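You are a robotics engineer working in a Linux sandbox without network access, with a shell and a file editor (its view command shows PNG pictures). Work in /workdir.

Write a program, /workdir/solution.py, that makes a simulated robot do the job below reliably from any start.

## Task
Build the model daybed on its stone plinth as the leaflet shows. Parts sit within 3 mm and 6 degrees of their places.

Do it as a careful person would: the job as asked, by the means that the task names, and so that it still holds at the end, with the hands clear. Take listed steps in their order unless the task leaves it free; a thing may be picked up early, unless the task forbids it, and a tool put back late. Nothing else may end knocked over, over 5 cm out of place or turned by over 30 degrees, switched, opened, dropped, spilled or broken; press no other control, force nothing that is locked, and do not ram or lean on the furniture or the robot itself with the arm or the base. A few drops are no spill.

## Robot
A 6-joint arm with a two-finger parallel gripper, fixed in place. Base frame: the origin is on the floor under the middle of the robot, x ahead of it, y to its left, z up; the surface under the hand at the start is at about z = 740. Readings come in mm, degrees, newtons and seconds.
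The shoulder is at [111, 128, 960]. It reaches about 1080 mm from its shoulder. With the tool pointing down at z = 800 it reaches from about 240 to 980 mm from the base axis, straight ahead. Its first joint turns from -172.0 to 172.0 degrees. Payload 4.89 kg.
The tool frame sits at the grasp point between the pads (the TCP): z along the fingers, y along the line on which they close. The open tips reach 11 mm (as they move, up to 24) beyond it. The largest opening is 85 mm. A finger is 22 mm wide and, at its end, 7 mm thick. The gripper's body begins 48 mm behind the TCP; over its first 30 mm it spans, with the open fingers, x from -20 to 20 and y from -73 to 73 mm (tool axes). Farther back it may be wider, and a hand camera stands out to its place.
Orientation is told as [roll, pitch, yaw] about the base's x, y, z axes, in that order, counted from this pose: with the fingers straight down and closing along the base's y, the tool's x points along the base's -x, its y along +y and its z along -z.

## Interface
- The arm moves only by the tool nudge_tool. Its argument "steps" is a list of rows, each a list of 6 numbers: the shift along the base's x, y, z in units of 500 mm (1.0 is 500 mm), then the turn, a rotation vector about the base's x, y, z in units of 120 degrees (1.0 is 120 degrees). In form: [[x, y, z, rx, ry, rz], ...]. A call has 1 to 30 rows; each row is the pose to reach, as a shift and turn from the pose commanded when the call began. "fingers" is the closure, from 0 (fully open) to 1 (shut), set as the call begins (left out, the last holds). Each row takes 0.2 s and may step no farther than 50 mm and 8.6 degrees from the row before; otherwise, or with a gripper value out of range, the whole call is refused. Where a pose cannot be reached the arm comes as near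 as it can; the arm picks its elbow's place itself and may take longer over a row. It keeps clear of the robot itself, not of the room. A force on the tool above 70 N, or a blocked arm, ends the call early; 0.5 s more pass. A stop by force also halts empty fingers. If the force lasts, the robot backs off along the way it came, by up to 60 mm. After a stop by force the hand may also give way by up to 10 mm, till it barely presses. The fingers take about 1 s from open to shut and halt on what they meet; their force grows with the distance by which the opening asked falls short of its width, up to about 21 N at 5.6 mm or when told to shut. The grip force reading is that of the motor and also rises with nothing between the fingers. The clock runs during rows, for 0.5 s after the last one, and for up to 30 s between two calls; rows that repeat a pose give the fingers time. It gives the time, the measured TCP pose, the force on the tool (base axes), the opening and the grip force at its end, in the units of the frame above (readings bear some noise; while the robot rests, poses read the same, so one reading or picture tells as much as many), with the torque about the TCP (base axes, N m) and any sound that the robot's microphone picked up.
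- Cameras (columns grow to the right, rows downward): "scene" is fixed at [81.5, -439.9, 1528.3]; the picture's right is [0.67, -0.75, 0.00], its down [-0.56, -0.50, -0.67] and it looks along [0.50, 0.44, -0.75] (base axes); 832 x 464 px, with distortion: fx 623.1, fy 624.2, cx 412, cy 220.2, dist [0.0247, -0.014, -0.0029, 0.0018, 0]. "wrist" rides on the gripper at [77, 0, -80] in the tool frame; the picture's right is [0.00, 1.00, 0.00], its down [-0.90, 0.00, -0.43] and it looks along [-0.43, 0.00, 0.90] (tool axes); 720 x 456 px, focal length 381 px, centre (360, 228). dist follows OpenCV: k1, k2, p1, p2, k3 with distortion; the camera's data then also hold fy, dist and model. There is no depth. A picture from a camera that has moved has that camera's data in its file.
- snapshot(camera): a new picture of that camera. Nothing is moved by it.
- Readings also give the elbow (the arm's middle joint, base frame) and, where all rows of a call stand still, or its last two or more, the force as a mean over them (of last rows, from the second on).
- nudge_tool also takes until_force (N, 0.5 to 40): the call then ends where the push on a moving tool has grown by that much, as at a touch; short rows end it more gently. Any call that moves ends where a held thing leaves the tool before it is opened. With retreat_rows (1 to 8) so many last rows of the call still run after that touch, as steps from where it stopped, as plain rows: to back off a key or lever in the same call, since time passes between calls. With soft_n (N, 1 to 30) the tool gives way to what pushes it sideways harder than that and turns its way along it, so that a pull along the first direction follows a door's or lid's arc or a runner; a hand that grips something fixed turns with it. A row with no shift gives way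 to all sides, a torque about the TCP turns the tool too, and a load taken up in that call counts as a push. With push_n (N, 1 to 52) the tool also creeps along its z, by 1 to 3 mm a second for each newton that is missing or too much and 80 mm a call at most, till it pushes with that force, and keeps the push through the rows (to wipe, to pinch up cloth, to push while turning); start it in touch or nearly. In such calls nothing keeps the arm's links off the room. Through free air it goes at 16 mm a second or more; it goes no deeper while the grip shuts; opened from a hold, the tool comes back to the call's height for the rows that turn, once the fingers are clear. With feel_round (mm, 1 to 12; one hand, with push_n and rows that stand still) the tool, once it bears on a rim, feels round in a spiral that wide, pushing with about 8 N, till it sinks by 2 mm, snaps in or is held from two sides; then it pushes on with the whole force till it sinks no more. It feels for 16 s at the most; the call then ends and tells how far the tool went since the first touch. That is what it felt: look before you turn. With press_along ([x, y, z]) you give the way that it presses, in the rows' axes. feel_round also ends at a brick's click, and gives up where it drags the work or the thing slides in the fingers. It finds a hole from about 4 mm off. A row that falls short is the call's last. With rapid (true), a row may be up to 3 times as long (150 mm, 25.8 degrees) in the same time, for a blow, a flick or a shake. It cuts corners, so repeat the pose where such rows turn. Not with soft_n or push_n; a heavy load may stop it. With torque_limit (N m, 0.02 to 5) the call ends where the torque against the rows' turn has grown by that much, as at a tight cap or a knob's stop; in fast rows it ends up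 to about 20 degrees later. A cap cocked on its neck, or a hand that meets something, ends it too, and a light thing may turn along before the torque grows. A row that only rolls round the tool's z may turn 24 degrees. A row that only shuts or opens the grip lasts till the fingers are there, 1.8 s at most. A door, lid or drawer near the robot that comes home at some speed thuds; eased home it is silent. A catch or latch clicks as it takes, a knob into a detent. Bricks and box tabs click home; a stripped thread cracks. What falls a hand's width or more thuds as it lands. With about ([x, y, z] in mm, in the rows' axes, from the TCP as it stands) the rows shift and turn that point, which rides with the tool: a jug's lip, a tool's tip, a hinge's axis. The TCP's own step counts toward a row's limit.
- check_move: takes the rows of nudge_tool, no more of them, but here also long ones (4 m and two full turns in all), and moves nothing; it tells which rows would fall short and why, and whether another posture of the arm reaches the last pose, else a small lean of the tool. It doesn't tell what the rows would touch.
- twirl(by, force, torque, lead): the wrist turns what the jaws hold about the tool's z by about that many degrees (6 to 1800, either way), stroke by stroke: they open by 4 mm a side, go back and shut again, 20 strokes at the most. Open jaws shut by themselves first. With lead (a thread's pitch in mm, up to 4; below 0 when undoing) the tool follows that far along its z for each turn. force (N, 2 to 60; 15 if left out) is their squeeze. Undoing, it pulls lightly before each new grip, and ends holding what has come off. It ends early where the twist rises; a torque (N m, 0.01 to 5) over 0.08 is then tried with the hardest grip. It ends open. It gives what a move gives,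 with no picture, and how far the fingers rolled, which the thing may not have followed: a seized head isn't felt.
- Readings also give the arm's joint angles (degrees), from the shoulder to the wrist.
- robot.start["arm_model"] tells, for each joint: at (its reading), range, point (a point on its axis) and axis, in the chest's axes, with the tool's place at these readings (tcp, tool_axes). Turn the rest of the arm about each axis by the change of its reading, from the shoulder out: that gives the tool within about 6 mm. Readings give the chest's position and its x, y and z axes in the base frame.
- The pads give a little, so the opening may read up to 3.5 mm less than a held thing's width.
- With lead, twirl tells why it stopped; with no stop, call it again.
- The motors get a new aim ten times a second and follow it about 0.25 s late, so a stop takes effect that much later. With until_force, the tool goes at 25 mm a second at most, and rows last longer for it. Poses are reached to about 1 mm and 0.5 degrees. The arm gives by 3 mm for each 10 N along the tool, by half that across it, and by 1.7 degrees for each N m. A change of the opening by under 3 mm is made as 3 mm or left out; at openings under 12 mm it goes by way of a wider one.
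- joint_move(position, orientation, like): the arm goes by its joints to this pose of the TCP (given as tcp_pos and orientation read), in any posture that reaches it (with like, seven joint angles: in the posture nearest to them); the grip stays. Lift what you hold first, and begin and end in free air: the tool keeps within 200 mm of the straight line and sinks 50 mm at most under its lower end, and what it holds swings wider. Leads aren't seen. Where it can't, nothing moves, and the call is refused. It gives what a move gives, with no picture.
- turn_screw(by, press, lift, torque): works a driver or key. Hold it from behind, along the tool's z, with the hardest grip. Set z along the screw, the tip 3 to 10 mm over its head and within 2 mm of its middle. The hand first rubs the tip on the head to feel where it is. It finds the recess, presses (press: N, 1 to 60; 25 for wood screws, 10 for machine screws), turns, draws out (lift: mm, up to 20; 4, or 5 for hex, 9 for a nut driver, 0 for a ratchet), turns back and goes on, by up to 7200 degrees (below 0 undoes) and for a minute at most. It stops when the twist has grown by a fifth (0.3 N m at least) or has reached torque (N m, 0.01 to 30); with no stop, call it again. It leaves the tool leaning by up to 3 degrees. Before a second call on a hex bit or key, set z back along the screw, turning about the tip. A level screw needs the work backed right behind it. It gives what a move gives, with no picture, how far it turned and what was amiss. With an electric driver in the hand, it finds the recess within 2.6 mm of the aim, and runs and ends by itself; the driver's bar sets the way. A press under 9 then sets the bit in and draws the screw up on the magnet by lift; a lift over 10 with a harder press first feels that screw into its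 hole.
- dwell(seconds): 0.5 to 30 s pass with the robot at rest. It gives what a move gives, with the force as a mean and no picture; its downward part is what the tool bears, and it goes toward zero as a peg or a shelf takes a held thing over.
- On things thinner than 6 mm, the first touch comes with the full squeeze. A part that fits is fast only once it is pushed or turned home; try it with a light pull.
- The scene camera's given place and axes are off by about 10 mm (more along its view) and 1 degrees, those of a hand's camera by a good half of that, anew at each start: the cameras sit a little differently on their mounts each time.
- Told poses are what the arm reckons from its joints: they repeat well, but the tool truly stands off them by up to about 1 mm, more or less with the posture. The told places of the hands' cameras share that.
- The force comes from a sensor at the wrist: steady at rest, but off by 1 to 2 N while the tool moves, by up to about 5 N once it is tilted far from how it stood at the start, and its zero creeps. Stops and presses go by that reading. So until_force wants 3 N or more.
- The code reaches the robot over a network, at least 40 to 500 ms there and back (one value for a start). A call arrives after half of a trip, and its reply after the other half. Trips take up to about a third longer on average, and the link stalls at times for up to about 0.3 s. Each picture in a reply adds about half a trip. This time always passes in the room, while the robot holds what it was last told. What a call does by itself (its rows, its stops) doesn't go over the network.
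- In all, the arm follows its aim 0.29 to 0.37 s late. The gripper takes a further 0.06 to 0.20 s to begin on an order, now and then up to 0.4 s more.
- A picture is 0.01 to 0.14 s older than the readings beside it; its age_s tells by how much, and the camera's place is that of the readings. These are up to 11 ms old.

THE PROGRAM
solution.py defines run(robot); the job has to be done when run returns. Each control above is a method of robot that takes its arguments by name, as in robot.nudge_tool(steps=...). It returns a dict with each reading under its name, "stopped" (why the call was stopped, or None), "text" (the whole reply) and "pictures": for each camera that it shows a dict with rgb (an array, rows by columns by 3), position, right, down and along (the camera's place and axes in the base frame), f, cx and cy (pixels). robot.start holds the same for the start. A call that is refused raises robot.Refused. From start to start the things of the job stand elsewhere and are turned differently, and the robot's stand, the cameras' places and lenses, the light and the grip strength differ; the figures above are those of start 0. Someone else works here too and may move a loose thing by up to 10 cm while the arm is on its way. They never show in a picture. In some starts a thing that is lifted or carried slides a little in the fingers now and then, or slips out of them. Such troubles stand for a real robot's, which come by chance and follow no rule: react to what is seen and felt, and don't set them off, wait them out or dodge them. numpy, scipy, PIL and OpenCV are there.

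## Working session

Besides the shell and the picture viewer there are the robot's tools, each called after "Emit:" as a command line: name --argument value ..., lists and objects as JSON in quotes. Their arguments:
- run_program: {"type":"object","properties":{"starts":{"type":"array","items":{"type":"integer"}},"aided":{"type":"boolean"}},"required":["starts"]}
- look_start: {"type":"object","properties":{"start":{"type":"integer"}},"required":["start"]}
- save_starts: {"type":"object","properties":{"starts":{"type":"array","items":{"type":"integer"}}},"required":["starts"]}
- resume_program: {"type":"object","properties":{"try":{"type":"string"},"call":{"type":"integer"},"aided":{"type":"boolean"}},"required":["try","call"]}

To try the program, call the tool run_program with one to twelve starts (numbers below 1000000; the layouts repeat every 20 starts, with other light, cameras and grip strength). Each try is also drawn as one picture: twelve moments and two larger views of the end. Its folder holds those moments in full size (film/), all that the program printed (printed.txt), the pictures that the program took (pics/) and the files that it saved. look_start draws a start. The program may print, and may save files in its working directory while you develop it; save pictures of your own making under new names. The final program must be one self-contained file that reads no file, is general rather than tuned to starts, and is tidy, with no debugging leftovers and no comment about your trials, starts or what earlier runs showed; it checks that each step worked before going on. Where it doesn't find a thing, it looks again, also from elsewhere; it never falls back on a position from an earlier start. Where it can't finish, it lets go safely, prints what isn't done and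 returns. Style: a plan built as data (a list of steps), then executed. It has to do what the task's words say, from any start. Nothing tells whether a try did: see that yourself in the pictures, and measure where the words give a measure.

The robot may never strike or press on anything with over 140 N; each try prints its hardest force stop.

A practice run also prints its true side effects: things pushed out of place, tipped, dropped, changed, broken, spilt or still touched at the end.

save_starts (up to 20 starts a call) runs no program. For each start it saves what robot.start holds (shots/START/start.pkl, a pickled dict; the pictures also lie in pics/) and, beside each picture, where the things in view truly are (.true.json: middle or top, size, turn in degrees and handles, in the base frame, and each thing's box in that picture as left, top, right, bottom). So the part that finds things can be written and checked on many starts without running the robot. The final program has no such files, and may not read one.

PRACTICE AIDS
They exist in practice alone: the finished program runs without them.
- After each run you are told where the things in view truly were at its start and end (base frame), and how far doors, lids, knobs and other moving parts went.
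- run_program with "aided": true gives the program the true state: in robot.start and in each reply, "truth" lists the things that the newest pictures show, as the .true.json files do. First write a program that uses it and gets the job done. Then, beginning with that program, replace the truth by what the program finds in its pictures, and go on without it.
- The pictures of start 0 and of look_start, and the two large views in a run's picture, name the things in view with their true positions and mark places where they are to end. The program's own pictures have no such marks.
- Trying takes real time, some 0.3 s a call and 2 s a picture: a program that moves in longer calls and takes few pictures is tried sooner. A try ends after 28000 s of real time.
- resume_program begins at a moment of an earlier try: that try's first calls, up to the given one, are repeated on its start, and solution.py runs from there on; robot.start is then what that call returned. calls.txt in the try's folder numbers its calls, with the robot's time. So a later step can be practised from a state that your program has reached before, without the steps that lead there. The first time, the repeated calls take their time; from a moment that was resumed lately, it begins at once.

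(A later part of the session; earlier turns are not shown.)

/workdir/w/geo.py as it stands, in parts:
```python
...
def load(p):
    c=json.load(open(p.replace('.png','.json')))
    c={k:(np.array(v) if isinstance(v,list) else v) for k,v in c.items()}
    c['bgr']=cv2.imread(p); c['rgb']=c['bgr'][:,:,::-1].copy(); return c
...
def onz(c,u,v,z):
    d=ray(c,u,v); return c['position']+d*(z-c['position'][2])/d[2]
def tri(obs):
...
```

```bash
mkdir -p /workdir/src; cd /workdir/src; cat > a_head.py <<'E'
"""Builds the model daybed on its plinth, step by step as the leaflet shows.

Every part has a solid model. The hand camera is calibrated on the plinth, the parts are found by
fitting their models to pictures, and each grip and path is checked against what stands around.
Lengths are in mm, angles in degrees, and a pose is a 4 x 4 matrix.
"""
import itertools
from dataclasses import dataclass, field

import cv2
import numpy as np
from scipy import ndimage
from scipy.spatial import ConvexHull
from scipy.spatial.transform import Rotation

TABLE = 740.0
X, Y, Z = np.eye(3)
DOWN = np.diag([-1.0, 1.0, -1.0])


# ---------------------------------------------------------------- poses

def unit(v):
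    v = np.asarray(v, float)
    return v / np.maximum(np.linalg.norm(v, axis=-1, keepdims=True), 1e-12)


def turn(axis, degrees):
    return rotation(np.asarray(axis, float) * np.radians(degrees))


def rotation(vector):
    return cv2.Rodrigues(np.asarray(vector, float))[0]


def rotation_vector(R):
    return Rotation.from_matrix(R).as_rotvec()


def pose(p=(0, 0, 0), R=None):
    T = np.eye(4)
    T[:3, 3] = p
    if R is not None:
        T[:3, :3] = R
    return T


def inverse(T):
    return pose(-T[:3, :3].T @ T[:3, 3], T[:3, :3].T)


def carry(T, points):
    return points @ T[:3, :3].T + T[:3, 3]


def shifted(T, by):
    return pose(T[:3, 3] + by, T[:3, :3])


def stepped(T, step):
    """T after a shift and a turn (radians) about its own origin, both in the outer frame."""
    return pose(T[:3, 3] + step[:3], rotation(step[3:]) @ T[:3, :3])


def step_between(A, B):
    return np.r_[B[:3, 3] - A[:3, 3], rotation_vector(B[:3, :3] @ A[:3, :3].T)]


def apart(A, B):
    """Distance and angle between two poses."""
    cosine = (np.trace(B[:3, :3] @ A[:3, :3].T) - 1) / 2
    return np.linalg.norm(B[:3, 3] - A[:3, 3]), np.degrees(np.arccos(np.clip(cosine, -1, 1)))


def bearing(v):
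    return np.degrees(np.arctan2(v[1], v[0]))


def heading(degrees):
    return np.array([np.cos(np.radians(degrees)), np.sin(np.radians(degrees)), 0.0])


def wrapped(degrees):
    return (degrees + 180) % 360 - 180


def slope(v):
    """Angle between a direction and the upward one."""
    return np.degrees(np.arccos(np.clip(v[2], -1, 1)))


E
cat > b_solid.py <<'E'
# ---------------------------------------------------------------- solids

WOOD, CLOTH, YELLOW, STONE, PLAIN = range(5)


class Piece:
    """A convex piece of a solid. On a rounded one only the outline counts as an edge."""

    def __init__(self, corners, colour=WOOD, rounded=False):
        corners = np.array(corners, float)
        hull = ConvexHull(corners)
        _, first, face = np.unique(np.round(hull.equations, 4) + 0.0, axis=0, return_index=True,
                                   return_inverse=True)
        face = face.ravel()
        self.normals, self.offsets = hull.equations[first, :3], -hull.equations[first, 3]
        self.corners, self.colour, self.rounded = corners[hull.vertices], colour, rounded
        self.triangles = corners[hull.simplices]
        self.edges = []
        for i, (triangle, neighbours) in enumerate(zip(hull.simplices, hull.neighbors)):
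            for k, j in enumerate(neighbours):
                if i < j and face[i] != face[j]:
                    bend = self.normals[face[i]] @ self.normals[face[j]]
                    self.edges.append((*corners[np.delete(triangle, k)], rounded and bend > 0.5))


def box(x, y, z, **more):
    return Piece(list(itertools.product(x, y, z)), **more)


def both(half):
    return -half, half


def stack(*levels, **more):
    """The hull of flat outlines, each given with its height."""
    return Piece([(x, y, z) for outline, z in levels for x, y in outline], **more)


def oblong(hx, hy, x=0.0, y=0.0):
    return [(x - hx, y - hy), (x + hx, y - hy), (x + hx, y + hy), (x - hx, y + hy)]


def circle(radius, x=0.0, y=0.0, sides=12):
    return [(x, y) + radius * heading(a)[:2] for a in (np.arange(sides) + 0.5) * 360 / sides]


def soft_oblong(hx, hy, radius, sides=3):
    return [np.array([sx * (hx - radius), sy * (hy - radius)]) + radius * heading(a)[:2] * (sx, sy)
            for sx in (-1, 1) for sy in (-1, 1) for a in np.linspace(0, 90, sides + 1)]


def rim(outline, z):
    return np.array([(x, y, z) for x, y in outline])


def along(a, b, spacing):
    n = max(1, int(round(np.linalg.norm(b - a) / spacing)))
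    return a + (b - a) * ((np.arange(n) + 0.5) / n)[:, None]


class Solid:
    """A union of convex pieces, with the rims of its holes drawn on it."""

    def __init__(self, pieces, rims=(), spacing=2.0):
        self.pieces, self.rims, self.spacing = pieces, rims, spacing
        self.normals = np.vstack([p.normals for p in pieces]).astype(np.float32)
        self.offsets = np.concatenate([p.offsets for p in pieces]).astype(np.float32)
        self.starts = np.cumsum([0] + [len(p.offsets) for p in pieces[:-1]])
        self.colours = np.array([p.colour for p in pieces])
        self.corners = np.vstack([p.corners for p in pieces])
        self.low, self.high = self.corners.min(0), self.corners.max(0)
        self.middle = (self.low + self.high) / 2
        self.radius = np.linalg.norm(self.corners - self.middle, axis=1).max()
        self.made = {}

    def distance(self, points):
        """Signed distance from the solid; short of the true one off its corners."""
        heights = self.normals @ points.T.astype(np.float32) - self.offsets[:, None]
        ends = [*self.starts[1:], len(heights)]
        return np.min([heights[a:b].max(0) for a, b in zip(self.starts, ends)], axis=0)

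    def hits(self, points, eye, through=False):
        """For each piece and point: does the piece lie between the point and the eye?"""
        height = self.normals @ points.T.astype(np.float32)
        room = self.offsets[:, None] - (0.0 if through else 0.08) - height
        rate = (self.normals @ eye.astype(np.float32))[:, None] - height
        t = room / np.where(np.abs(rate) < 1e-6, 1e-6, rate)
        inward = rate < -1e-6
        entry, leave = np.where(inward, t, -np.inf), np.where(inward, np.inf, t)
        ends = [*self.starts[1:], len(t)]
        entry = np.array([entry[a:b].max(0) for a, b in zip(self.starts, ends)])
        leave = np.array([leave[a:b].min(0) for a, b in zip(self.starts, ends)])
        return (entry < leave) & (entry < 1) & (through | (leave > 0.002))

    def edge_samples(self):
        """Points on the true edges, their directions, and which are rounded or rims."""
        if 'edges' not in self.made:
            rows = [(p, unit(b - a), soft, False) for piece in self.pieces
                    for a, b, soft in piece.edges for p in along(a, b, self.spacing)]
            points, tangents = (np.array([r[i] for r in rows]) for i in (0, 1))
            u = unit(np.cross(tangents, (0.31, 0.57, 0.76)))
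            v = np.cross(tangents, u)
            ring = [self.distance(points + 0.3 * (np.cos(a) * u + np.sin(a) * v)) < 0
                    for a in np.arange(72) * np.pi / 36 + 0.013]
            filled = np.sum(ring, axis=0)
            _, first = np.unique(np.round(points / (0.6 * self.spacing)), axis=0, return_index=True)
            rows = [rows[i] for i in sorted(first) if filled[i] < 66 and abs(filled[i] - 36) > 1]
            rows += [(p, unit(b - a), False, True) for loop in self.rims
                     for a, b in zip(loop, np.roll(loop, 1, axis=0))
                     for p in along(a, b, min(self.spacing, 1.5))]
            self.made['edges'] = tuple(np.array(column) for column in zip(*rows))
        return self.made['edges']

    def skin(self, spacing):
        """Points spread over the surface."""
        if spacing not in self.made:
            points = []
            for piece in self.pieces:
                for a, b, c in piece.triangles:
                    longest = max(np.linalg.norm(e) for e in (b - a, c - a, c - b))
                    n = int(2 * longest / spacing) + 1
                    i, j = np.nonzero(np.add.outer(np.arange(n + 1), np.arange(n + 1)) <= n)
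                    points.append(a + np.outer(i / n, b - a) + np.outer(j / n, c - a))
            points = np.vstack(points)
            points = points[self.distance(points) > -0.5]
            points = points[np.argsort(-np.linalg.norm(points - self.middle, axis=1))]
            _, first = np.unique(np.floor(points / spacing + 0.37), axis=0, return_index=True)
            self.made[spacing] = points[first]
        return self.made[spacing]


E
cat > ../w/dev.py <<'E'
import glob,os,pickle,sys,json,time
_here=os.path.dirname(os.path.abspath(__file__)) if '__file__' in globals() else '/workdir/w'
_src=''.join(open(f).read() for f in sorted(glob.glob('/workdir/src/*.py')))
open('/tmp/lib_all.py','w').write(_src)
exec(compile(_src,'/tmp/lib_all.py','exec'),globals())
np.set_printoptions(precision=2,suppress=True,linewidth=160)
def gam(im,g=0.7): return (255*(np.clip(im,0,255)/255.)**g).astype(np.uint8)
def montage(ims,cols,path='/workdir/w/a.png'):
    h=max(i.shape[0] for i in ims); w=max(i.shape[1] for i in ims)
    ims=[cv2.copyMakeBorder(i,0,h-i.shape[0],0,w-i.shape[1],0) for i in ims]
    while len(ims)%cols: ims.append(ims[0]*0)
    cv2.imwrite(path,np.vstack([np.hstack(ims[i:i+cols]) for i in range(0,len(ims),cols)]))
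def overlay(view,items,size=480,pad=12,draw=True):
    """items: list of (solid,T); crop round the first"""
    s,T=items[0]
    uv,_=view.project(carry(T,s.corners)); lo=uv.min(0)-pad; hi=uv.max(0)+pad
    lo=np.maximum(lo,0); hi=np.minimum(hi,view.size)
    if (hi<=lo+4).any(): return np.zeros((size,size,3),np.uint8)
    k=size/max(hi-lo)
    M=np.array([[k,0,-lo[0]*k],[0,k,-lo[1]*k]])
    im=cv2.warpAffine(gam(view.rgb[:,:,::-1]),M,tuple(int(v) for v in (hi-lo)*k),flags=cv2.INTER_CUBIC)
    for s,T in items if draw else []:
        e=seen_edges(s,T,view)
        if e is None: continue
        for p,o in zip(e.uv,e.outline):
            cv2.circle(im,tuple(int(round(v*16)) for v in (p-lo)*k),14,(0,255,0) if o else (255,200,0),-1,cv2.LINE_AA,4)
    return im
def ortho(view,T,x,y,k=10,grid=5):
    """the plane z=0 of T, k px per mm"""
    gx,gy=np.meshgrid(np.arange(x[0],x[1],1/k),np.arange(y[1],y[0],-1/k))
    uv,_=view.project(carry(T,np.c_[gx.ravel(),gy.ravel(),0*gx.ravel()]))
    uv=uv.reshape(*gx.shape,2).astype(np.float32)
    im=gam(cv2.remap(np.ascontiguousarray(view.rgb[:,:,::-1]),uv[...,0],uv[...,1],cv2.INTER_CUBIC),0.55)
    for a in np.arange(np.ceil(x[0]/grid)*grid,x[1],grid):
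        for b in np.arange(np.ceil(y[0]/grid)*grid,y[1],grid):
            cv2.circle(im,(int(round((a-x[0])*k)),int(round((y[1]-b)*k))),1,(0,255,0) if a and b else (255,0,0),-1)
        if a%(2*grid)==0: cv2.putText(im,'%d'%a,(int((a-x[0])*k)-8,im.shape[0]-3),0,.35,(255,255,255))
    for b in np.arange(np.ceil(y[0]/grid)*grid,y[1],grid):
        if b%(2*grid)==0: cv2.putText(im,'%d'%b,(0,int((y[1]-b)*k)+4),0,.35,(255,255,255))
    return im
E
cat > c_parts.py <<'E'
# ---------------------------------------------------------------- the kit

PIN_X, PIN_Y = 104.0, 45.0
PINS = [(x, y) for x in both(PIN_X) for y in both(PIN_Y)]

PLINTH = Solid([box(both(130), both(70), (0, 16), colour=STONE)],
               [rim(oblong(5.5, 5.5, x, y), 16) for x, y in PINS], spacing=3.0)


E
cat > d_vision.py <<'E'
# ---------------------------------------------------------------- the hand's shape

def tip_reach(gap):
    """How far the finger tips stand beyond the TCP at an opening."""
    return np.sqrt(57.5 ** 2 - (gap / 2 - 5.5) ** 2) - 33.0


def finger_pieces(gap):
    h, e = gap / 2, tip_reach(gap)
    knuckle = (np.interp(gap, (0, 25, 55, 85), (48, 57, 58, 59.5)),
               np.interp(gap, (0, 25, 55, 85), (-61.5, -66.6, -75, -84)))

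    def link(side, a, b, radius, half):
        ends = [p for end in (a, b) for p in circle(radius, *end, sides=6)]
        return Piece([(x, side * y, z) for x in both(half) for y, z in ends], PLAIN)

    pieces = []
    for side in (-1, 1):
        pieces += [box(both(11), (side * h, side * (h + 7)), (e - 38, e), colour=PLAIN),
                   box(both(9), (side * (h + 7), side * (h + 13.5)), (e - 40, e - 5), colour=PLAIN),
                   link(side, (h + 8, e - 45), (h + 24, e - 49), 7.5, 15),
                   link(side, (h + 24, e - 49), knuckle, 7.5, 15),
                   link(side, (h + 8, e - 45), (13, -80), 7.0, 19.5)]
    return pieces


# ---------------------------------------------------------------- pictures

MOUNT = pose((77, 0, -78.2), turn(Z, 90) @ turn(X, -25.46))


def chroma(rgb):
    smooth = cv2.GaussianBlur(rgb.astype(np.float32), (0, 0), 0.8) + 4
    log = np.log(smooth)
    return log[..., 0] - log[..., 1], log[..., 1] - log[..., 2], smooth[..., 0]


def table_chroma(rgb):
    """The table's tint in a picture: it stands for the camera's colour cast."""
    a, b, red = chroma(rgb)
    like = (a > 0.08) & (a < 0.42) & (b > 0.18) & (b < 0.5) & (b > 0.85 * a) & (red > 60)
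    return (np.median(a[like]), np.median(b[like])) if like.sum() > 2000 else (0.22, 0.32)


def ramp(value, low, high):
    return np.clip((value - low) / (high - low), 0, 1)


class Camera:
    """What is known of the hand camera: its true seat relative to the told one, and its tint."""

    def __init__(self, tint):
        self.seat, self.tint, self.zoom = np.eye(4), tint, 1.0


class View:
    """A picture with its place, sorted into the colours of the kit."""

    def __init__(self, picture, camera, gap=None):
        axes = np.array([picture['right'], picture['down'], picture['along']]).T
        self.told = pose(picture['position'], Rotation.from_matrix(axes).as_matrix())
        self.camera, self.gap, self.rgb = camera, gap, picture['rgb']
        self.f = np.array([picture['f'], picture.get('fy', picture['f'])])
        self.centre = np.array([picture['cx'], picture['cy']]) - 0.5
        self.size = np.array(self.rgb.shape[1::-1])
        self.offset = np.eye(4)
        self.smooth = cv2.GaussianBlur(self.rgb.astype(np.float32), (0, 0), 0.6)
        a, b, red = chroma(self.rgb)
        a, b = a - camera.tint[0], b - camera.tint[1]
        self.colours = cv2.merge([
            ramp(a - 0.6 * b, 0.09, 0.2) * ramp(a, -0.02, 0.05),
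            ramp(0.6 * b - a, 0.14, 0.24) * ramp(b, 0.08, 0.16),
            ramp(-a, 0.2, 0.26) * ramp(0.6 * b - a, 0.06, 0.12) * ramp(-b, 0, 0.1) * ramp(red, 25, 40)])
        self.mask_hand()

    @property
    def place(self):
        return self.offset @ self.told @ self.camera.seat

    @property
    def tool(self):
        return self.told @ inverse(MOUNT)

    def project(self, points):
        T = self.place
        local = (points - T[:3, 3]) @ T[:3, :3]
        depth = np.maximum(local[:, 2], 1.0)
        return local[:, :2] / depth[:, None] * self.f * self.camera.zoom + self.centre, local[:, 2]

    def paint(self, image, pieces, T, value=1):
        for piece in pieces:
            uv, depth = self.project(carry(T, piece.corners))
            if depth.min() > 5:
                outline = cv2.convexHull(np.round(np.clip(uv, -4000, 4000) * 8).astype(np.int32))
                cv2.fillConvexPoly(image, outline, value, shift=3)
        return image

    def mask_hand(self, margin=5):
        hidden = np.zeros(self.rgb.shape[:2], np.uint8)
        if self.gap is not None:
            self.paint(hidden, finger_pieces(self.gap), self.offset @ self.tool)
            hidden = cv2.dilate(hidden, np.ones((2 * margin + 1,) * 2, np.uint8))
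        hidden[:3], hidden[-3:], hidden[:, :3], hidden[:, -3:] = 1, 1, 1, 1
        self.free = hidden == 0

    def shows(self, uv):
        u, v = np.clip(np.round(uv), 0, self.size - 1).astype(int).T
        return self.free[v, u]


# ---------------------------------------------------------------- fitting models to pictures

CHANNEL = np.array([0, 0, 1, 2, -1])


@dataclass
class Edges:
    """The edge samples of a solid that a view shows; the normals of an outline point outward."""
    points: np.ndarray
    uv: np.ndarray
    normal: np.ndarray
    outline: np.ndarray
    rim: np.ndarray
    channel: np.ndarray


def seen_edges(solid, T, view, others=(), pitch=2.5):
    eye = view.place[:3, 3]
    local_eye = carry(inverse(T), eye)
    points, tangents, rounded, rims = solid.edge_samples()
    stride = max(1, int(pitch * np.linalg.norm(local_eye - solid.middle) / view.f[0] / solid.spacing))
    index = np.arange(0, len(points), stride)
    uv, depth = view.project(carry(T, points[index]))
    index = index[view.shows(uv) & (depth > 20)]
    across = np.cross(tangents[index], unit(local_eye - points[index]))
    index = index[np.linalg.norm(across, axis=1) > 0.3]
    if len(index) < 4:
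        return None
    index = index[~solid.hits(points[index], local_eye).any(0)]
    for other, place in others:
        if len(index):
            back = inverse(place)
            index = index[~other.hits(carry(back @ T, points[index]), carry(back, eye)).any(0)]
    if len(index) < 4:
        return None
    p = points[index]
    across = unit(np.cross(tangents[index], local_eye - p))
    ahead, behind = (solid.hits(p + s * across, local_eye, through=True) for s in (0.25, -0.25))
    outline = (ahead.any(0) != behind.any(0)) & ~rims[index]
    across[ahead.any(0) & outline] *= -1
    channel = CHANNEL[solid.colours[(ahead | behind).argmax(0)]]
    world = carry(T, p)
    uv = view.project(world)[0]
    run = unit(view.project(carry(T, p + 0.2 * tangents[index]))[0] - uv)
    normal = np.c_[-run[:, 1], run[:, 0]]
    normal *= np.sign(((view.project(carry(T, p + 0.2 * across))[0] - uv) * normal).sum(1))[:, None]
    keep = outline | ~rounded[index]
    return Edges(world[keep], uv[keep], normal[keep], outline[keep], rims[index][keep], channel[keep])


def profiles(image, edges, steps):
    grid = (edges.uv[:, None] + steps[None, :, None] * edges.normal[:, None]).astype(np.float32)
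    return cv2.remap(image, grid[..., 0], grid[..., 1], cv2.INTER_LINEAR,
                     borderMode=cv2.BORDER_REPLICATE)


def match_edges(edges, view, reach):
    """How far along its normal each sample finds an edge in the picture, and how clear that is."""
    pace = 0.5 if reach < 6 else 1.0
    pad = int(2 / pace)
    n = int(np.ceil(reach / pace))
    steps = np.arange(-n - pad, n + pad + 1) * pace
    rows = np.arange(len(edges.uv))
    shade = profiles(view.smooth, edges, steps)
    k = int(1 / pace)
    change = np.linalg.norm(shade[:, 2 * k:] - shade[:, :-2 * k], axis=2)
    change = change[:, pad - k - 1:change.shape[1] - (pad - k - 1)]
    level = np.linalg.norm(shade[:, 2 * pad:] + shade[:, :-2 * pad], axis=2) / 2
    before, here, after = change[:, :-2], change[:, 1:-1], change[:, 2:]
    contrast = here / (level + 40)
    clear = (here >= before) * (here > after) * ramp(contrast, 0.03, 0.14)
    own = profiles(view.colours, edges, steps)[rows, :, np.maximum(edges.channel, 0)]
    inside, outside = own[:, :-2 * pad], own[:, 2 * pad:]
    coloured = (edges.outline & (edges.channel >= 0))[:, None]
    if reach < 6:
        clear *= np.where(coloured, (0.25 + 0.75 * inside) * (1 - 0.5 * outside), 0.6)
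    else:
        clear *= np.where(coloured, inside * (1 - outside), 0.3 * edges.rim[:, None])
    steps = steps[pad:-pad]
    best = (clear * (1 + contrast) * np.exp(-(steps / reach) ** 2)).argmax(1)
    a, b, c = before[rows, best], here[rows, best], after[rows, best]
    found = steps[best] + pace * np.clip(0.5 * (a - c) / np.minimum(a - 2 * b + c, -1e-6), -0.5, 0.5)
    return found, clear[rows, best] * view.shows(edges.uv + found[:, None] * edges.normal)


def pull(edges, view):
    """How each sample's place along its normal changes as its point moves (px per mm)."""
    T = view.place
    local = (edges.points - T[:3, 3]) @ T[:3, :3]
    scaled = edges.normal * view.f * view.camera.zoom / local[:, 2:]
    return np.c_[scaled, -(scaled * local[:, :2]).sum(1) / local[:, 2]] @ T[:3, :3].T


def solve(J, found, weight, scale, prior, wanted):
    """A robust least-squares step; the prior pulls it toward the wanted one."""
    step = np.zeros(J.shape[1])
    for width in (2.0, 1.4, 1.0, 1.0):
        w = weight / (1 + ((found - J @ step) / (width * scale)) ** 2) ** 2
        information = (J * w[:, None]).T @ J
        step = np.linalg.solve(information + prior, J.T @ (w * found) + prior @ wanted)
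    return step, information


def stiffness(shift, angle):
    """The prior for spreads along (mm) and about (degrees) the three axes."""
    return np.diag(1 / np.r_[np.ones(3) * shift, np.radians(np.ones(3) * angle)] ** 2)


LOOSE = stiffness(30, 30)
LEVEL = stiffness((30, 30, 0.5), (0.1, 0.1, 30))


def fit(solid, T, views, prior=LOOSE, reaches=(8, 6, 4, 3, 2, 2), others=(), anchor=None):
    """Moves a model till its edges lie on those in the views."""
    anchor = T if anchor is None else anchor
    for reach in reaches:
        rows = []
        for view in views:
            edges = seen_edges(solid, T, view, others, pitch=max(2.5, 0.6 * reach))
            if edges is not None and len(edges.uv):
                g = pull(edges, view)
                J = np.c_[g, np.cross(edges.points - T[:3, 3], g)]
                rows.append((J, *match_edges(edges, view, reach)))
        if not rows:
            break
        J, found, weight = (np.concatenate(column) for column in zip(*rows))
        step, _ = solve(J, found, weight * 2 / reach ** 2, 0.45 * reach, prior, step_between(T, anchor))
        T = stepped(T, step)
    return T


E
cd ..; cat > w/cal0.py <<'E'
exec(open('/workdir/w/dev.py').read())
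L=pickle.load(open('runs/007_start0/log.pkl','rb'))
cam=Camera(table_chroma(L[0][2]['rgb'])); print(cam.tint)
def calibrate(V,P,reaches=(14,10,8,4,3,2,2),zoom=False):
    for reach in reaches:
        rows=[]
        for v in V:
            e=seen_edges(PLINTH,P,v)
            if e is None: continue
            g=pull(e,v); C=v.place; gl=g@C[:3,:3]; loc=(e.points-C[:3,3])@C[:3,:3]
            J=np.c_[g,np.cross(e.points-P[:3,3],g),-gl,-np.cross(loc,gl),((e.uv-v.centre)*e.normal).sum(1)]
            rows.append((J,*match_edges(e,v,reach)))
        J,f,w=(np.concatenate(c) for c in zip(*rows))
        pr=np.diag(np.r_[np.diag(stiffness(30,(1,1,30))),np.diag(stiffness(10,2)),1e2 if zoom else 1e14])
        st,_=solve(J,f,w*2/reach**2,.45*reach,pr,np.zeros(13))
        P=stepped(P,st[:6]); cam.seat=cam.seat@pose(st[6:9],rotation(st[9:12])); cam.zoom*=1+st[12]
    r=(f-J@st)[w>.3]
    print('rms',np.sqrt(np.mean(r**2)),len(r),'P',P[:3,3],np.degrees(rotation_vector(P[:3,:3])),'seat',cam.seat[:3,3],np.degrees(rotation_vector(cam.seat[:3,:3])),cam.zoom)
    return P
for mode in ('cam','tcp'):
    cam.seat=np.eye(4); cam.zoom=1
    V=[View(p,cam,r['finger_gap']) for t,r,p in L[:17]]
    if mode=='tcp':
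        for v,(t,r,p) in zip(V,L): v.told=pose(r['tcp_pos'],Rotation.from_euler('xyz',r['orientation'],degrees=True).as_matrix()@DOWN)@MOUNT
    P=pose((574,81,740),turn(Z,-91))
    t=time.time(); P=calibrate(V,P); print(mode,time.time()-t)
    for v in V:
        Q=fit(PLINTH,P,[v],reaches=(3,2,2)); s=step_between(P,Q); print('  ',s[:3],np.degrees(s[3:]))
    calibrate(V,P,(3,2,2,2),True)
    if mode=='cam': montage([overlay(v,[(PLINTH,P)],700) for v in (V[0],V[4],V[9],V[16])],2)
E
python3 w/cal0.py
```

```text
(np.float32(0.2409668), np.float32(0.32137632))
rms 0.413107239005486 6290 P [573.93  80.11 737.88] [ -0.04  -0.08 -91.13] seat [ -0.01  -0.37 -10.35] [-0.54 -0.43  0.05] 0.9999999999884522
cam 0.5027685165405273
   [-0.14  0.15  0.08] [0.02 0.07 0.  ]
   [-0.12 -0.05 -0.34] [0.13 0.1  0.  ]
   [-0.08 -0.42 -0.26] [ 0.13  0.03 -0.03]
   [ 0.11  0.12 -0.25] [0.03 0.04 0.04]
   [-0.04  0.04 -0.3 ] [0.17 0.06 0.  ]
   [ 0.23 -0.22 -0.1 ] [ 0.15 -0.02 -0.  ]
   [ 0.03  0.01 -0.05] [-0.07  0.08  0.02]
   [0.04 0.26 0.28] [-0.11  0.08  0.01]
   [-0.2   0.22 -0.07] [-0.12  0.01 -0.01]
   [-0.01  0.07  0.24] [ 0.09 -0.09 -0.04]
   [ 0.09  0.04 -0.08] [-0.01 -0.03  0.01]
   [ 0.01 -0.13  0.06] [ 0.08  0.12 -0.01]
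   [ 0.01 -0.07 -0.25] [0.11 0.   0.01]
   [ 0.07 -0.18 -0.32] [ 0.15 -0.09  0.08]
   [-0.23 -0.2  -0.01] [-0.03  0.02 -0.02]
   [ 0.21 -0.03  0.07] [-0.13  0.1   0.  ]
   [0.11 0.01 0.18] [0.06 0.02 0.02]
rms 0.4140536023890269 6295 P [573.93  80.11 737.89] [ -0.03  -0.08 -91.13] seat [ -0.01  -0.35 -10.22] [-0.54 -0.43  0.05] 0.9993575936358713
rms 0.4275183554603411 6285 P [573.52  80.94 740.  ] [  0.08   0.04 -91.21] seat [ -0.19   0.74 -12.04] [-0.52 -0.41  0.19] 0.9999999999196642
tcp 0.4553642272949219
   [ 0.06  0.02 -0.02] [0.03 0.11 0.04]
   [ 0.15 -0.39 -0.26] [0.07 0.17 0.08]
   [-0.06 -0.05 -0.08] [0.01 0.09 0.11]
   [-0.17  0.06 -0.11] [-0.15  0.08  0.1 ]
   [ 0.11  0.24 -0.12] [ 0.08  0.09 -0.07]
   [ 0.07 -0.03 -0.24] [ 0.09 -0.03 -0.08]
   [-0.01  0.3  -0.27] [-0.07  0.06 -0.06]
   [-0.09  0.16 -0.38] [-0.12  0.02 -0.07]
   [ 0.26  0.35 -0.06] [-0.24 -0.12 -0.08]
   [-0.11 -0.06 -0.24] [ 0.05 -0.05  0.01]
   [-0.25 -0.06  0.29] [ 0.05 -0.07  0.07]
   [ 0.08  0.09 -0.06] [-0.07  0.12  0.09]
   [-0.1  -0.01 -0.07] [0.11 0.09 0.03]
   [ 0.12 -0.27 -0.71] [ 0.12 -0.07 -0.02]
   [ 0.28 -0.31 -0.29] [-0.08  0.03 -0.12]
   [-0.14  0.11  0.02] [-0.26 -0.01  0.01]
   [-0.   -0.12  0.17] [ 0.06  0.07 -0.  ]
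rms 0.41706424130844494 6275 P [573.52  80.94 740.12] [  0.08   0.04 -91.21] seat [ -0.21   0.83 -11.07] [-0.51 -0.41  0.19] 0.9952956503615755
```

```bash
cd /workdir; cat > w/t.py <<'E'
exec(open('/workdir/w/dev.py').read())
L=pickle.load(open('runs/007_start0/log.pkl','rb'))
def m(r,p):
    R=Rotation.from_euler('xyz',r['orientation'],degrees=True).as_matrix()@DOWN; C=np.array([p['right'],p['down'],p['along']]).T
    R2=C@MOUNT[:3,:3].T
    return np.r_[r['tcp_pos'],p['position']-r['tcp_pos']-R2@[77,0,-80],np.degrees(rotation_vector(R2@R.T))]
for t,r,p in L[:17]+L[17::3]: print(t,m(r,p))
for s in range(0,20,2):
    d=pickle.load(open(f'shots/{s}/start.pkl','rb')); print(s,m(d,d['pictures']['wrist']))
E
python3 w/t.py
```

```text
cal [564.    81.   900.1    0.33  -0.49  -1.87  -0.09  -0.02  -0.07]
cal [569.6   72.   900.5    0.26  -0.19  -2.04  -0.06   0.01  -0.1 ]
cal [579.6   72.2  899.7    0.31  -0.8   -2.14  -0.09  -0.    -0.17]
cal [582.5   75.9  899.9    0.48  -0.52  -2.09  -0.05  -0.03  -0.1 ]
cal [574.2   71.2  900.2    0.42  -0.63  -2.14  -0.08   0.04   0.04]
cal [565.6   76.4  899.7    0.9   -0.88  -1.82  -0.03   0.05   0.04]
cal [565.5   86.1  899.9    0.58  -1.07  -1.76  -0.07   0.     0.05]
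cal [574.2   91.   899.7    0.44  -0.57  -1.34  -0.12  -0.02   0.05]
cal [582.9   86.1  900.2   -0.03  -0.77  -1.99  -0.08   0.07   0.04]
cal [635.    80.9  886.1    0.67  -0.62  -1.54  -0.09  -0.03  -0.1 ]
cal [529.8   80.6  850.8    0.97  -0.57  -2.23  -0.1    0.06  -0.05]
cal [574.5  142.   886.8    0.57  -0.77  -1.96  -0.02   0.01  -0.15]
cal [574.3   38.4  872.5    0.57  -0.35  -1.97  -0.17   0.01  -0.02]
cal [574.3   81.1  999.6    0.52  -0.43  -1.57  -0.04   0.01   0.07]
cal [574.4   20.1  886.3   -0.17  -0.73  -1.7   -0.08  -0.03   0.04]
cal [574.3  123.5  872.8    0.74  -1.1   -1.86   0.01   0.01  -0.  ]
cal [574.3   81.2  840.1    0.66  -0.64  -1.95  -0.08  -0.04  -0.01]
leg [413.4  177.4  913.3    0.67  -0.29  -2.08  -0.08   0.03  -0.06]
table [414.5  -14.5  965.5    0.6   -0.61  -1.82  -0.1    0.03  -0.1 ]
table [443.8  -16.4  988.5    0.61  -0.74  -2.1   -0.14  -0.03   0.01]
frame [ 633.5   271.3  1017.8     0.55   -0.34   -2.69   -0.08   -0.07   -0.09]
arm [ 549.5  -194.3   979.3     0.4    -0.67   -1.73   -0.07   -0.05    0.02]
sapron [ 800.   -153.9   977.7     0.63   -0.62   -1.94   -0.09   -0.04   -0.05]
lapron [ 718.9    83.5  1043.7     0.56   -0.57   -2.02   -0.13   -0.07   -0.02]
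bolster [ 649.3  -202.7   973.8     0.53   -0.84   -1.74   -0.02    0.     -0.06]
0 [ 639.4   -84.4  1081.      0.71   -0.61   -1.79   -0.09   -0.01   -0.08]
2 [ 374.4   406.4  1051.8     0.52    0.21   -1.87    0.01    0.06   -0.  ]
4 [ 545.9   126.3  1039.9    -0.58    0.54   -1.97   -0.06    0.06    0.08]
6 [ 457.3  -258.    996.4     0.89   -0.1    -1.41   -0.01   -0.06    0.01]
8 [ 534.2  -312.1  1064.3    -0.32    0.43   -1.61   -0.12    0.01   -0.01]
10 [502.5  248.2  991.5   -0.26   0.32  -1.57   0.03   0.     0.08]
12 [ 534.4   264.2  1070.5     0.52    0.52   -2.09   -0.05   -0.06   -0.01]
14 [ 521.3   205.9  1050.     -0.44   -0.46   -1.95   -0.02   -0.04    0.05]
16 [ 504.3  -154.4  1060.9    -0.59    0.08   -1.3    -0.08   -0.08   -0.01]
18 [ 208.5  -546.2  1049.6     0.39   -0.2    -3.31   -0.05   -0.06    0.05]
```

View /workdir/w/a.png

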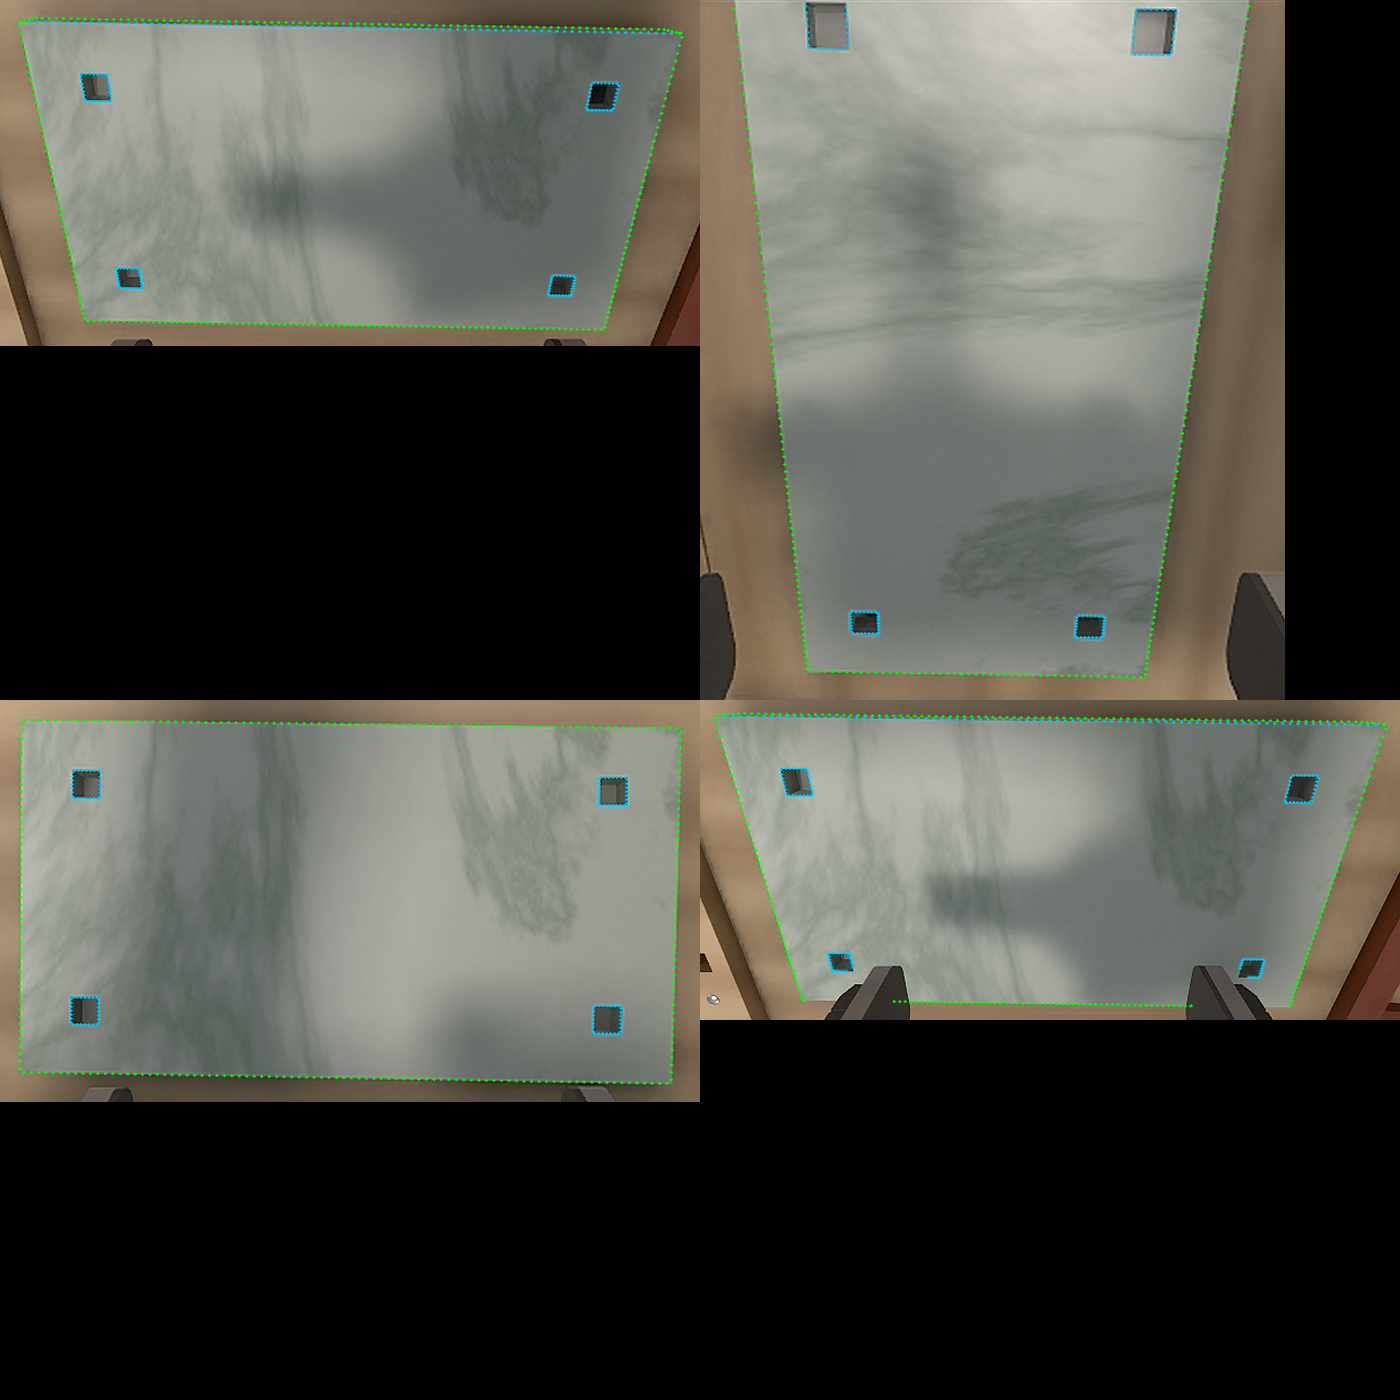

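```bash
cd /workdir/src; cat > e_arm.py <<'E'
# ---------------------------------------------------------------- the arm

class Trouble(Exception):
    """Something did not go as planned; the step may be tried again."""


class Kinematics:
    """Joint angles of the arm, elbow up, for stacks of tool poses."""

    def __init__(self, start):
        model = start['arm_model']
        points = np.array(model['point']) + start['chest position']
        self.base = points[0]
        side = np.array(model['axis'][1])

        def in_plane(v):
            return np.linalg.norm(v - side * (v @ side))

        self.upper, self.fore = in_plane(points[3] - points[1]), in_plane(points[4] - points[3])
        self.offset = (points[5] - points[0]) @ side
        self.wrist = np.linalg.norm(points[6] - points[5])
        self.hand = np.linalg.norm(np.array(model['tcp']) + start['chest position'] - points[6])

    def solve(self, poses):
        """Angles (swing, shoulder, elbow, pitch, bend, roll) and the middles of the wrist's links."""
        x, z = poses[:, :3, 0], poses[:, :3, 2]
        centre = poses[:, :3, 3] - self.hand * z
        c = centre - self.base
        flat = np.maximum(np.hypot(c[:, 0], c[:, 1]), self.offset + 1)
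        swing = np.arctan2(c[:, 1], c[:, 0]) - np.arcsin(self.offset / flat)
        out = np.c_[np.cos(swing), np.sin(swing), 0 * swing]
        side = np.cross(Z, out)
        u = unit(np.cross(z, side))
        w = c - self.wrist * u
        r, h = (w * out).sum(1), w[:, 2]
        cosine = (r ** 2 + h ** 2 - self.upper ** 2 - self.fore ** 2) / (2 * self.upper * self.fore)
        elbow = np.arccos(np.clip(cosine, -1, 1))
        shoulder = np.arctan2(r, h) - np.arctan2(self.fore * np.sin(elbow),
                                                 self.upper + self.fore * np.cos(elbow))
        pitch = shoulder + elbow + np.pi / 2 - np.arctan2((u * out).sum(1), u[:, 2])
        bend = np.arccos(np.clip((z * side).sum(1), -1, 1))
        roll = np.arctan2(-(x * np.cross(z, u)).sum(1), -(x * u).sum(1))
        second = centre - self.wrist * u
        links = np.stack([centre, second, second - (self.offset - 7) * side], axis=1)
        return np.degrees(np.c_[swing, shoulder, elbow, pitch, bend, roll]), links, r

    def reaches(self, poses):
        q, _, out = self.solve(poses)
        return ((q[:, 2] > 12) & (q[:, 2] < 150) & (q[:, 3] > -50) & (q[:, 3] < 225) & (out > 110)
                & (np.abs(q[:, 4] - 90) < 68) & (np.abs(q[:, 5]) < 169) & (np.abs(q[:, 0]) < 150))


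def leaning(axis):
    """The shortest turn from straight down to this tool axis."""
    normal = np.cross(-Z, axis)
    return rotation(unit(normal) * np.arctan2(np.linalg.norm(normal), -axis[2]))


def yaw_of(T):
    return bearing((leaning(T[:3, 2]).T @ T[:3, :3] @ DOWN)[:, 0])


def upright(p, yaw, tilt=0.0):
    """A tool pose whose camera looks toward the yaw; a tilt leans the fingers that way too."""
    return pose(p, turn(Z, yaw) @ turn(Y, -tilt) @ DOWN)


def straight(A, B, pace=46.0, swing=7.8):
    step = step_between(A, B)
    n = int(np.ceil(max(np.linalg.norm(step[:3]) / pace, np.degrees(np.linalg.norm(step[3:])) / swing, 1)))
    return [stepped(A, step * (i + 1) / n) for i in range(n)]


class Arm:
    """Sends poses to the robot and keeps its last readings."""

    def __init__(self, robot):
        self.robot, self.kin = robot, Kinematics(robot.start)
        self.read(robot.start)
        self.aim, self.opening = self.pose, self.gap
        self.camera = Camera(table_chroma(robot.start['pictures']['wrist']['rgb']))
        self.biases = []

    def read(self, reply):
        self.reply, self.gap = reply, reply['finger_gap']
        self.force = np.array(reply.get('mean force', reply['force']), float)
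        R = Rotation.from_euler('xyz', reply['orientation'], degrees=True).as_matrix() @ DOWN
        self.pose = pose(reply['tcp_pos'], R)

    def follow(self, poses, opening=None, **options):
        """Goes through the poses. False if a call was stopped or fell short."""
        if opening is not None:
            self.opening = float(np.clip(opening, 0, 85.3))
            options['fingers'] = 1 - self.opening / 85.3
        for first in range(0, len(poses), 30):
            batch = poses[first:first + 30]
            steps = [step_between(self.aim, T) for T in batch]
            rows = [[*map(float, s[:3] / 500), *map(float, np.degrees(s[3:]) / 120)] for s in steps]
            self.read(self.robot.nudge_tool(steps=rows, **options))
            self.aim = batch[-1]
            distance, angle = apart(self.pose, self.aim)
            if self.reply['stopped'] or distance > 4 or angle > 2:
                self.aim = self.pose
                return False
        return True

    def line(self, T, pace=46.0, rest=0, **options):
        return self.follow(straight(self.aim, T, pace) + [T] * rest, **options)

    def swing(self, A, B):
        """Poses from A to B that roll the wrist the way round that its joint allows."""
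        rolls = self.kin.solve(np.array([A, B]))[0]
        first, last = yaw_of(A), yaw_of(B)
        last += 360 * np.round((first + np.diff(rolls[:, 0] - rolls[:, 5])[0] - last) / 360)
        lean = np.degrees(np.arccos(np.clip(A[:3, 2] @ B[:3, 2], -1, 1)))
        n = int(np.ceil(max(apart(A, B)[0] / 44, np.hypot(last - first, 1.2 * lean) / 7.0, 1)))
        poses = []
        for t in np.arange(1, n + 1) / n:
            axis = unit(A[:3, 2] * (1 - t) + B[:3, 2] * t)
            poses.append(pose(A[:3, 3] * (1 - t) + B[:3, 3] * t,
                              leaning(axis) @ turn(Z, first + t * (last - first)) @ DOWN))
        return [T for a, b in zip([A] + poses, poses) for T in straight(a, b, 48, 8.3)]

    def look(self):
        """A picture from the hand. Its told place is brought into the frame of the tool's readings."""
        view = View(self.robot.snapshot(camera='wrist')['pictures']['wrist'], self.camera, self.gap)
        bias = view.tool[:3, 3] - self.pose[:3, 3]
        self.biases.append(bias)
        view.told = shifted(view.told, -(bias + np.mean(self.biases[-25:], axis=0)) / 2)
        view.mask_hand()
        return view


def aimed(point, distance, azimuth, elevation, seat=np.eye(4)):
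    """The tool pose at which the camera looks at a point."""
    T = upright((0, 0, 0), azimuth, 90 - elevation - 25.46)
    camera = T @ MOUNT @ seat
    return shifted(T, point - distance * camera[:3, 2] - camera[:3, 3])


E
sed -i 's/MOUNT = pose((77, 0, -78.2)/MOUNT = pose((77, 0, -80)/' d_vision.py
cd ..; cat > w/exp_head.py <<'E'
import pickle
class Rec:
    def __init__(s,A): s.A=A; s.L=[]
    def snap(s,tag):
        v=s.A.look(); s.L.append((tag,dict(rgb=v.rgb,told=v.told,gap=v.gap))); return v
    def scene(s,tag):
        s.L.append((tag,dict(s.A.robot.snapshot(camera='scene')['pictures']['scene'],tool=s.A.pose)))
    def go(s,T,h=930,**kw):
        A=s.A; a=A.aim
        a2=shifted(a,Z*max(0,h-a[2,3])); b=shifted(T,Z*max(0,h-T[2,3]))
        path=straight(a,a2)+A.swing(a2,b)+straight(b,T)+[T]
        if not A.kin.reaches(np.array(path[-3:])).all(): print('unreach',T[:3,3].round(),A.kin.solve(T[None])[0].round()); return False
        ok=A.follow(path,**kw)
        if not ok: print('short',T[:3,3].round(),A.pose[:3,3],A.reply['joint angles'],A.reply['text'][-200:])
        return ok
    def view(s,c,d,az,el,tag):
        if s.go(aimed(np.array(c,float),d,az,el)): s.snap(tag)
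    def cal(s,c):
        for yaw,t,h in ((0,0,900),(100,0,900),(90,-20,880),(0,25,900),(-90,0,880),(-90,-20,900)):
            T=upright((0,0,0),yaw,-t); s.go(shifted(T,np.array([*c,756])-T[:3,2]*(h-756)),h=860); s.snap('cal')
    def save(s): pickle.dump(s.L,open('log.pkl','wb'))
E
cat > build.sh <<'E'
#!/bin/sh
# build.sh [extra files appended]
cd /workdir; cat src/*.py "$@" > solution.py; python3 -c "import ast;ast.parse(open('solution.py').read())"
E
chmod +x build.sh; cat > w/e1.py <<'E'
def run(robot):
    A=Arm(robot); r=Rec(A); G=r.go
    print(A.kin.solve(A.pose[None])[0],robot.start['joint angles'],vars(A.kin))
    print(robot.check_move(steps=[[0,0,-.1,0,0,0],[1.2,0,-.1,0,0,0],[-.8,.3,-.4,0,0,0]]))
    print(robot.check_move(steps=[[0,0,-.1,0,0,0]]))
    r.cal((574,81))
    for az,el,d in ((127,22,135),(-143,22,135),(-53,22,135),(-98,45,150)): r.view([423,185,775],d,az,el,'leg')
    for az,el,d in ((-100,22,150),(80,22,150),(170,25,150),(-20,70,160)): r.view([440,-15,760],d,az,el,'table')
    for az,el,d in ((85,85,200),(-5,50,220),(130,50,220)): r.view([604,307,752],d,az,el,'frame')
    for az,el,d in ((-90,25,150),(0,30,160),(-45,50,160),(90,65,170)): r.view([555,-190,760],d,az,el,'arm')
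    print(A.kin.solve(A.pose[None])[0],A.reply['joint angles'])
    for az,el,d in ((0,22,140),(40,40,160),(0,65,160)): r.view([815,-142,761],d,az,el,'sapron')
    for az,el,d in ((0,25,190),(0,65,210),(60,45,230)): r.view([740,83,761],d,az,el,'lapron')
    for az,el,d in ((0,70,160),(-40,30,160)): r.view([670,-220,750],d,az,el,'bolster')
    r.view([630,457,750],230,90,70,'pad')
    sc=robot.start['pictures']['scene']
    def show(p,yaw,z,tag,op=20):
        T=upright((*p,z-24),yaw); T=upright((*p,z+24),yaw)
        G(shifted(T,Z*50),opening=op); A.line(T); A.follow([T],opening=0); print(tag,A.gap,A.reply['gripper_force'],A.reply['stopped'])
        A.line(shifted(T,Z*50),rest=1); r.snap(tag+'held')
        c=sc['position']+sc['along']*330
        R=np.array([sc['right'],sc['along'],sc['down']]).T; R[:,1]=np.cross(R[:,2],R[:,0])
        R=Rotation.from_matrix(R).as_matrix()
        for RR in (R@turn(Z,180)@turn(X,0),):
            S=pose(c-RR[:,2]*35,RR)
            if G(S,h=1000): r.scene(tag)
        G(shifted(T,Z*50),h=1000); A.line(shifted(T,Z*1),pace=10,until_force=6); A.follow([A.aim],opening=op); A.line(shifted(T,Z*60))
    show((805,83),90,775,'back'); show((700,83),90,758,'lap',30); show((555,-166),0,767,'armr')
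    r.save()
E
./build.sh w/exp_head.py w/e1.py
```

```text
(no output)
```

Emit:
run_program --starts '[0]'

```text
start 0: the program ran to its end; ended at 251 s after 97 calls; force stops 0; side effects: none; picture: runs/008_start0/film.png
truly, at the start (base frame, mm): stone plinth middle [574.0, 81.0, 748.0], turned -91.0 degrees; model leg middle [697.0, -79.0, 770.0], turned 59.0 degrees; model leg middle [596.0, -344.0, 770.0], turned -73.0 degrees; model leg middle [818.0, -234.0, 770.0], turned -10.0 degrees; model leg middle [423.0, 185.0, 770.0], turned -143.0 degrees; short apron middle [561.0, -242.0, 751.0], turned -1.0 degrees; long apron middle [700.0, 83.0, 756.0], turned -90.0 degrees; short apron middle [815.0, -142.0, 761.0], turned -90.0 degrees; long apron middle [750.0, 83.0, 756.0], turned -90.0 degrees; seat frame middle [604.0, 307.0, 746.0], turned -5.0 degrees; yellow model pad middle [653.0, 415.0, 746.0], turned 3.0 degrees; red model pad middle [608.0, 500.0, 746.0], turned 1.0 degrees; model backrest middle [805.0, 83.0, 764.0], turned -90.0 degrees; model armrest middle [555.0, -166.0, 760.0], turned 0.0 degrees; model armrest middle [555.0, -212.0, 760.0], turned 0.0 degrees; model bolster middle [676.0, -182.0, 747.0], turned -48.0 degrees
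truly, at the end (base frame, mm): stone plinth middle [574.0, 81.0, 748.0], turned -91.0 degrees; model leg middle [596.0, -344.0, 770.0], turned -73.0 degrees; model leg middle [818.0, -234.0, 770.0], turned -10.0 degrees; model leg middle [423.0, 185.0, 770.0], turned -143.0 degrees; short apron middle [561.0, -242.0, 751.0], turned -1.0 degrees; long apron middle [701.0, 83.0, 756.0], turned -90.0 degrees; short apron middle [815.0, -142.0, 761.0], turned -90.0 degrees; long apron middle [750.0, 83.0, 756.0], turned -90.0 degrees; seat frame middle [604.0, 307.0, 746.0], turned -5.0 degrees; yellow model pad middle [653.0, 415.0, 746.0], turned 3.0 degrees; model armrest middle [555.0, -166.0, 760.0], turned 0.0 degrees; model armrest middle [555.0, -212.0, 760.0], turned 0.0 degrees; model bolster middle [676.0, -182.0, 747.0], turned -48.0 degrees; model cushion middle [655.0, -274.0, 747.0], turned 158.0 degrees; model bolster middle [454.0, -273.0, 747.0], turned 123.0 degrees; model cushion middle [730.0, -262.0, 747.0], turned 15.0 degrees
[[-21.52228472   9.37167833 104.13990641 113.51158473  90.
  -21.62228472]] [-21.5, 11.1, 0.0, 86.8, 97.9, 90.0, -21.6] {'base': array([5.99e+01, 1.00e-01, 9.60e+02]), 'upper': np.float64(425.0623191593294), 'fore': np.float64(392.01645367559263), 'offset': np.float64(133.98892), 'wrist': np.float64(141.406824446347), 'hand': np.float64(142.00003521126322)}
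{'stopped': None, 'text': 'would fall short: row 2, 3 (row 2: joint 3 at its end (1 is at the shoulder); short by 318.0 mm and 0.0 degrees; no clear posture reaches the last pose from here; it does with the tool turned by [-11.0, 11.0, 0.0] degrees about the base axes)', 'would fall short': 'row 2, 3 (row 2: joint 3 at its end (1 is at the shoulder); short by 318.0 mm and 0.0 degrees; no clear posture reaches the last pose from here; it does with the tool turned by [-11.0, 11.0, 0.0] degrees about the base axes)', 'pictures': {}}
{'stopped': None, 'text': 'every row is in reach', 'every row is in reach': '', 'pictures': {}}
unreach [465. -19. 811.] [[-20.  24. 126. 111.  96. 172.]]
[[ -35.14951321   29.06727182  126.36960185  155.80527199   90.35253956
  -124.95108292]] [-35.1, 19.5, 0.0, 117.3, 137.1, 90.4, -124.9]
back 8.1 21.4 None
lap 18.0 21.0 None
armr 8.1 20.7 None
```

```bash
cd /workdir; head -c 2500 runs/008_start0/printed.txt
```

```text
[[-21.52228472   9.37167833 104.13990641 113.51158473  90.
  -21.62228472]] [-21.5, 11.1, 0.0, 86.8, 97.9, 90.0, -21.6] {'base': array([5.99e+01, 1.00e-01, 9.60e+02]), 'upper': np.float64(425.0623191593294), 'fore': np.float64(392.01645367559263), 'offset': np.float64(133.98892), 'wrist': np.float64(141.406824446347), 'hand': np.float64(142.00003521126322)}
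{'stopped': None, 'text': 'would fall short: row 2, 3 (row 2: joint 3 at its end (1 is at the shoulder); short by 318.0 mm and 0.0 degrees; no clear posture reaches the last pose from here; it does with the tool turned by [-11.0, 11.0, 0.0] degrees about the base axes)', 'would fall short': 'row 2, 3 (row 2: joint 3 at its end (1 is at the shoulder); short by 318.0 mm and 0.0 degrees; no clear posture reaches the last pose from here; it does with the tool turned by [-11.0, 11.0, 0.0] degrees about the base axes)', 'pictures': {}}
{'stopped': None, 'text': 'every row is in reach', 'every row is in reach': '', 'pictures': {}}
unreach [465. -19. 811.] [[-20.  24. 126. 111.  96. 172.]]
[[ -35.14951321   29.06727182  126.36960185  155.80527199   90.35253956
  -124.95108292]] [-35.1, 19.5, 0.0, 117.3, 137.1, 90.4, -124.9]
back 8.1 21.4 None
lap 18.0 21.0 None
armr 8.1 20.7 None
```

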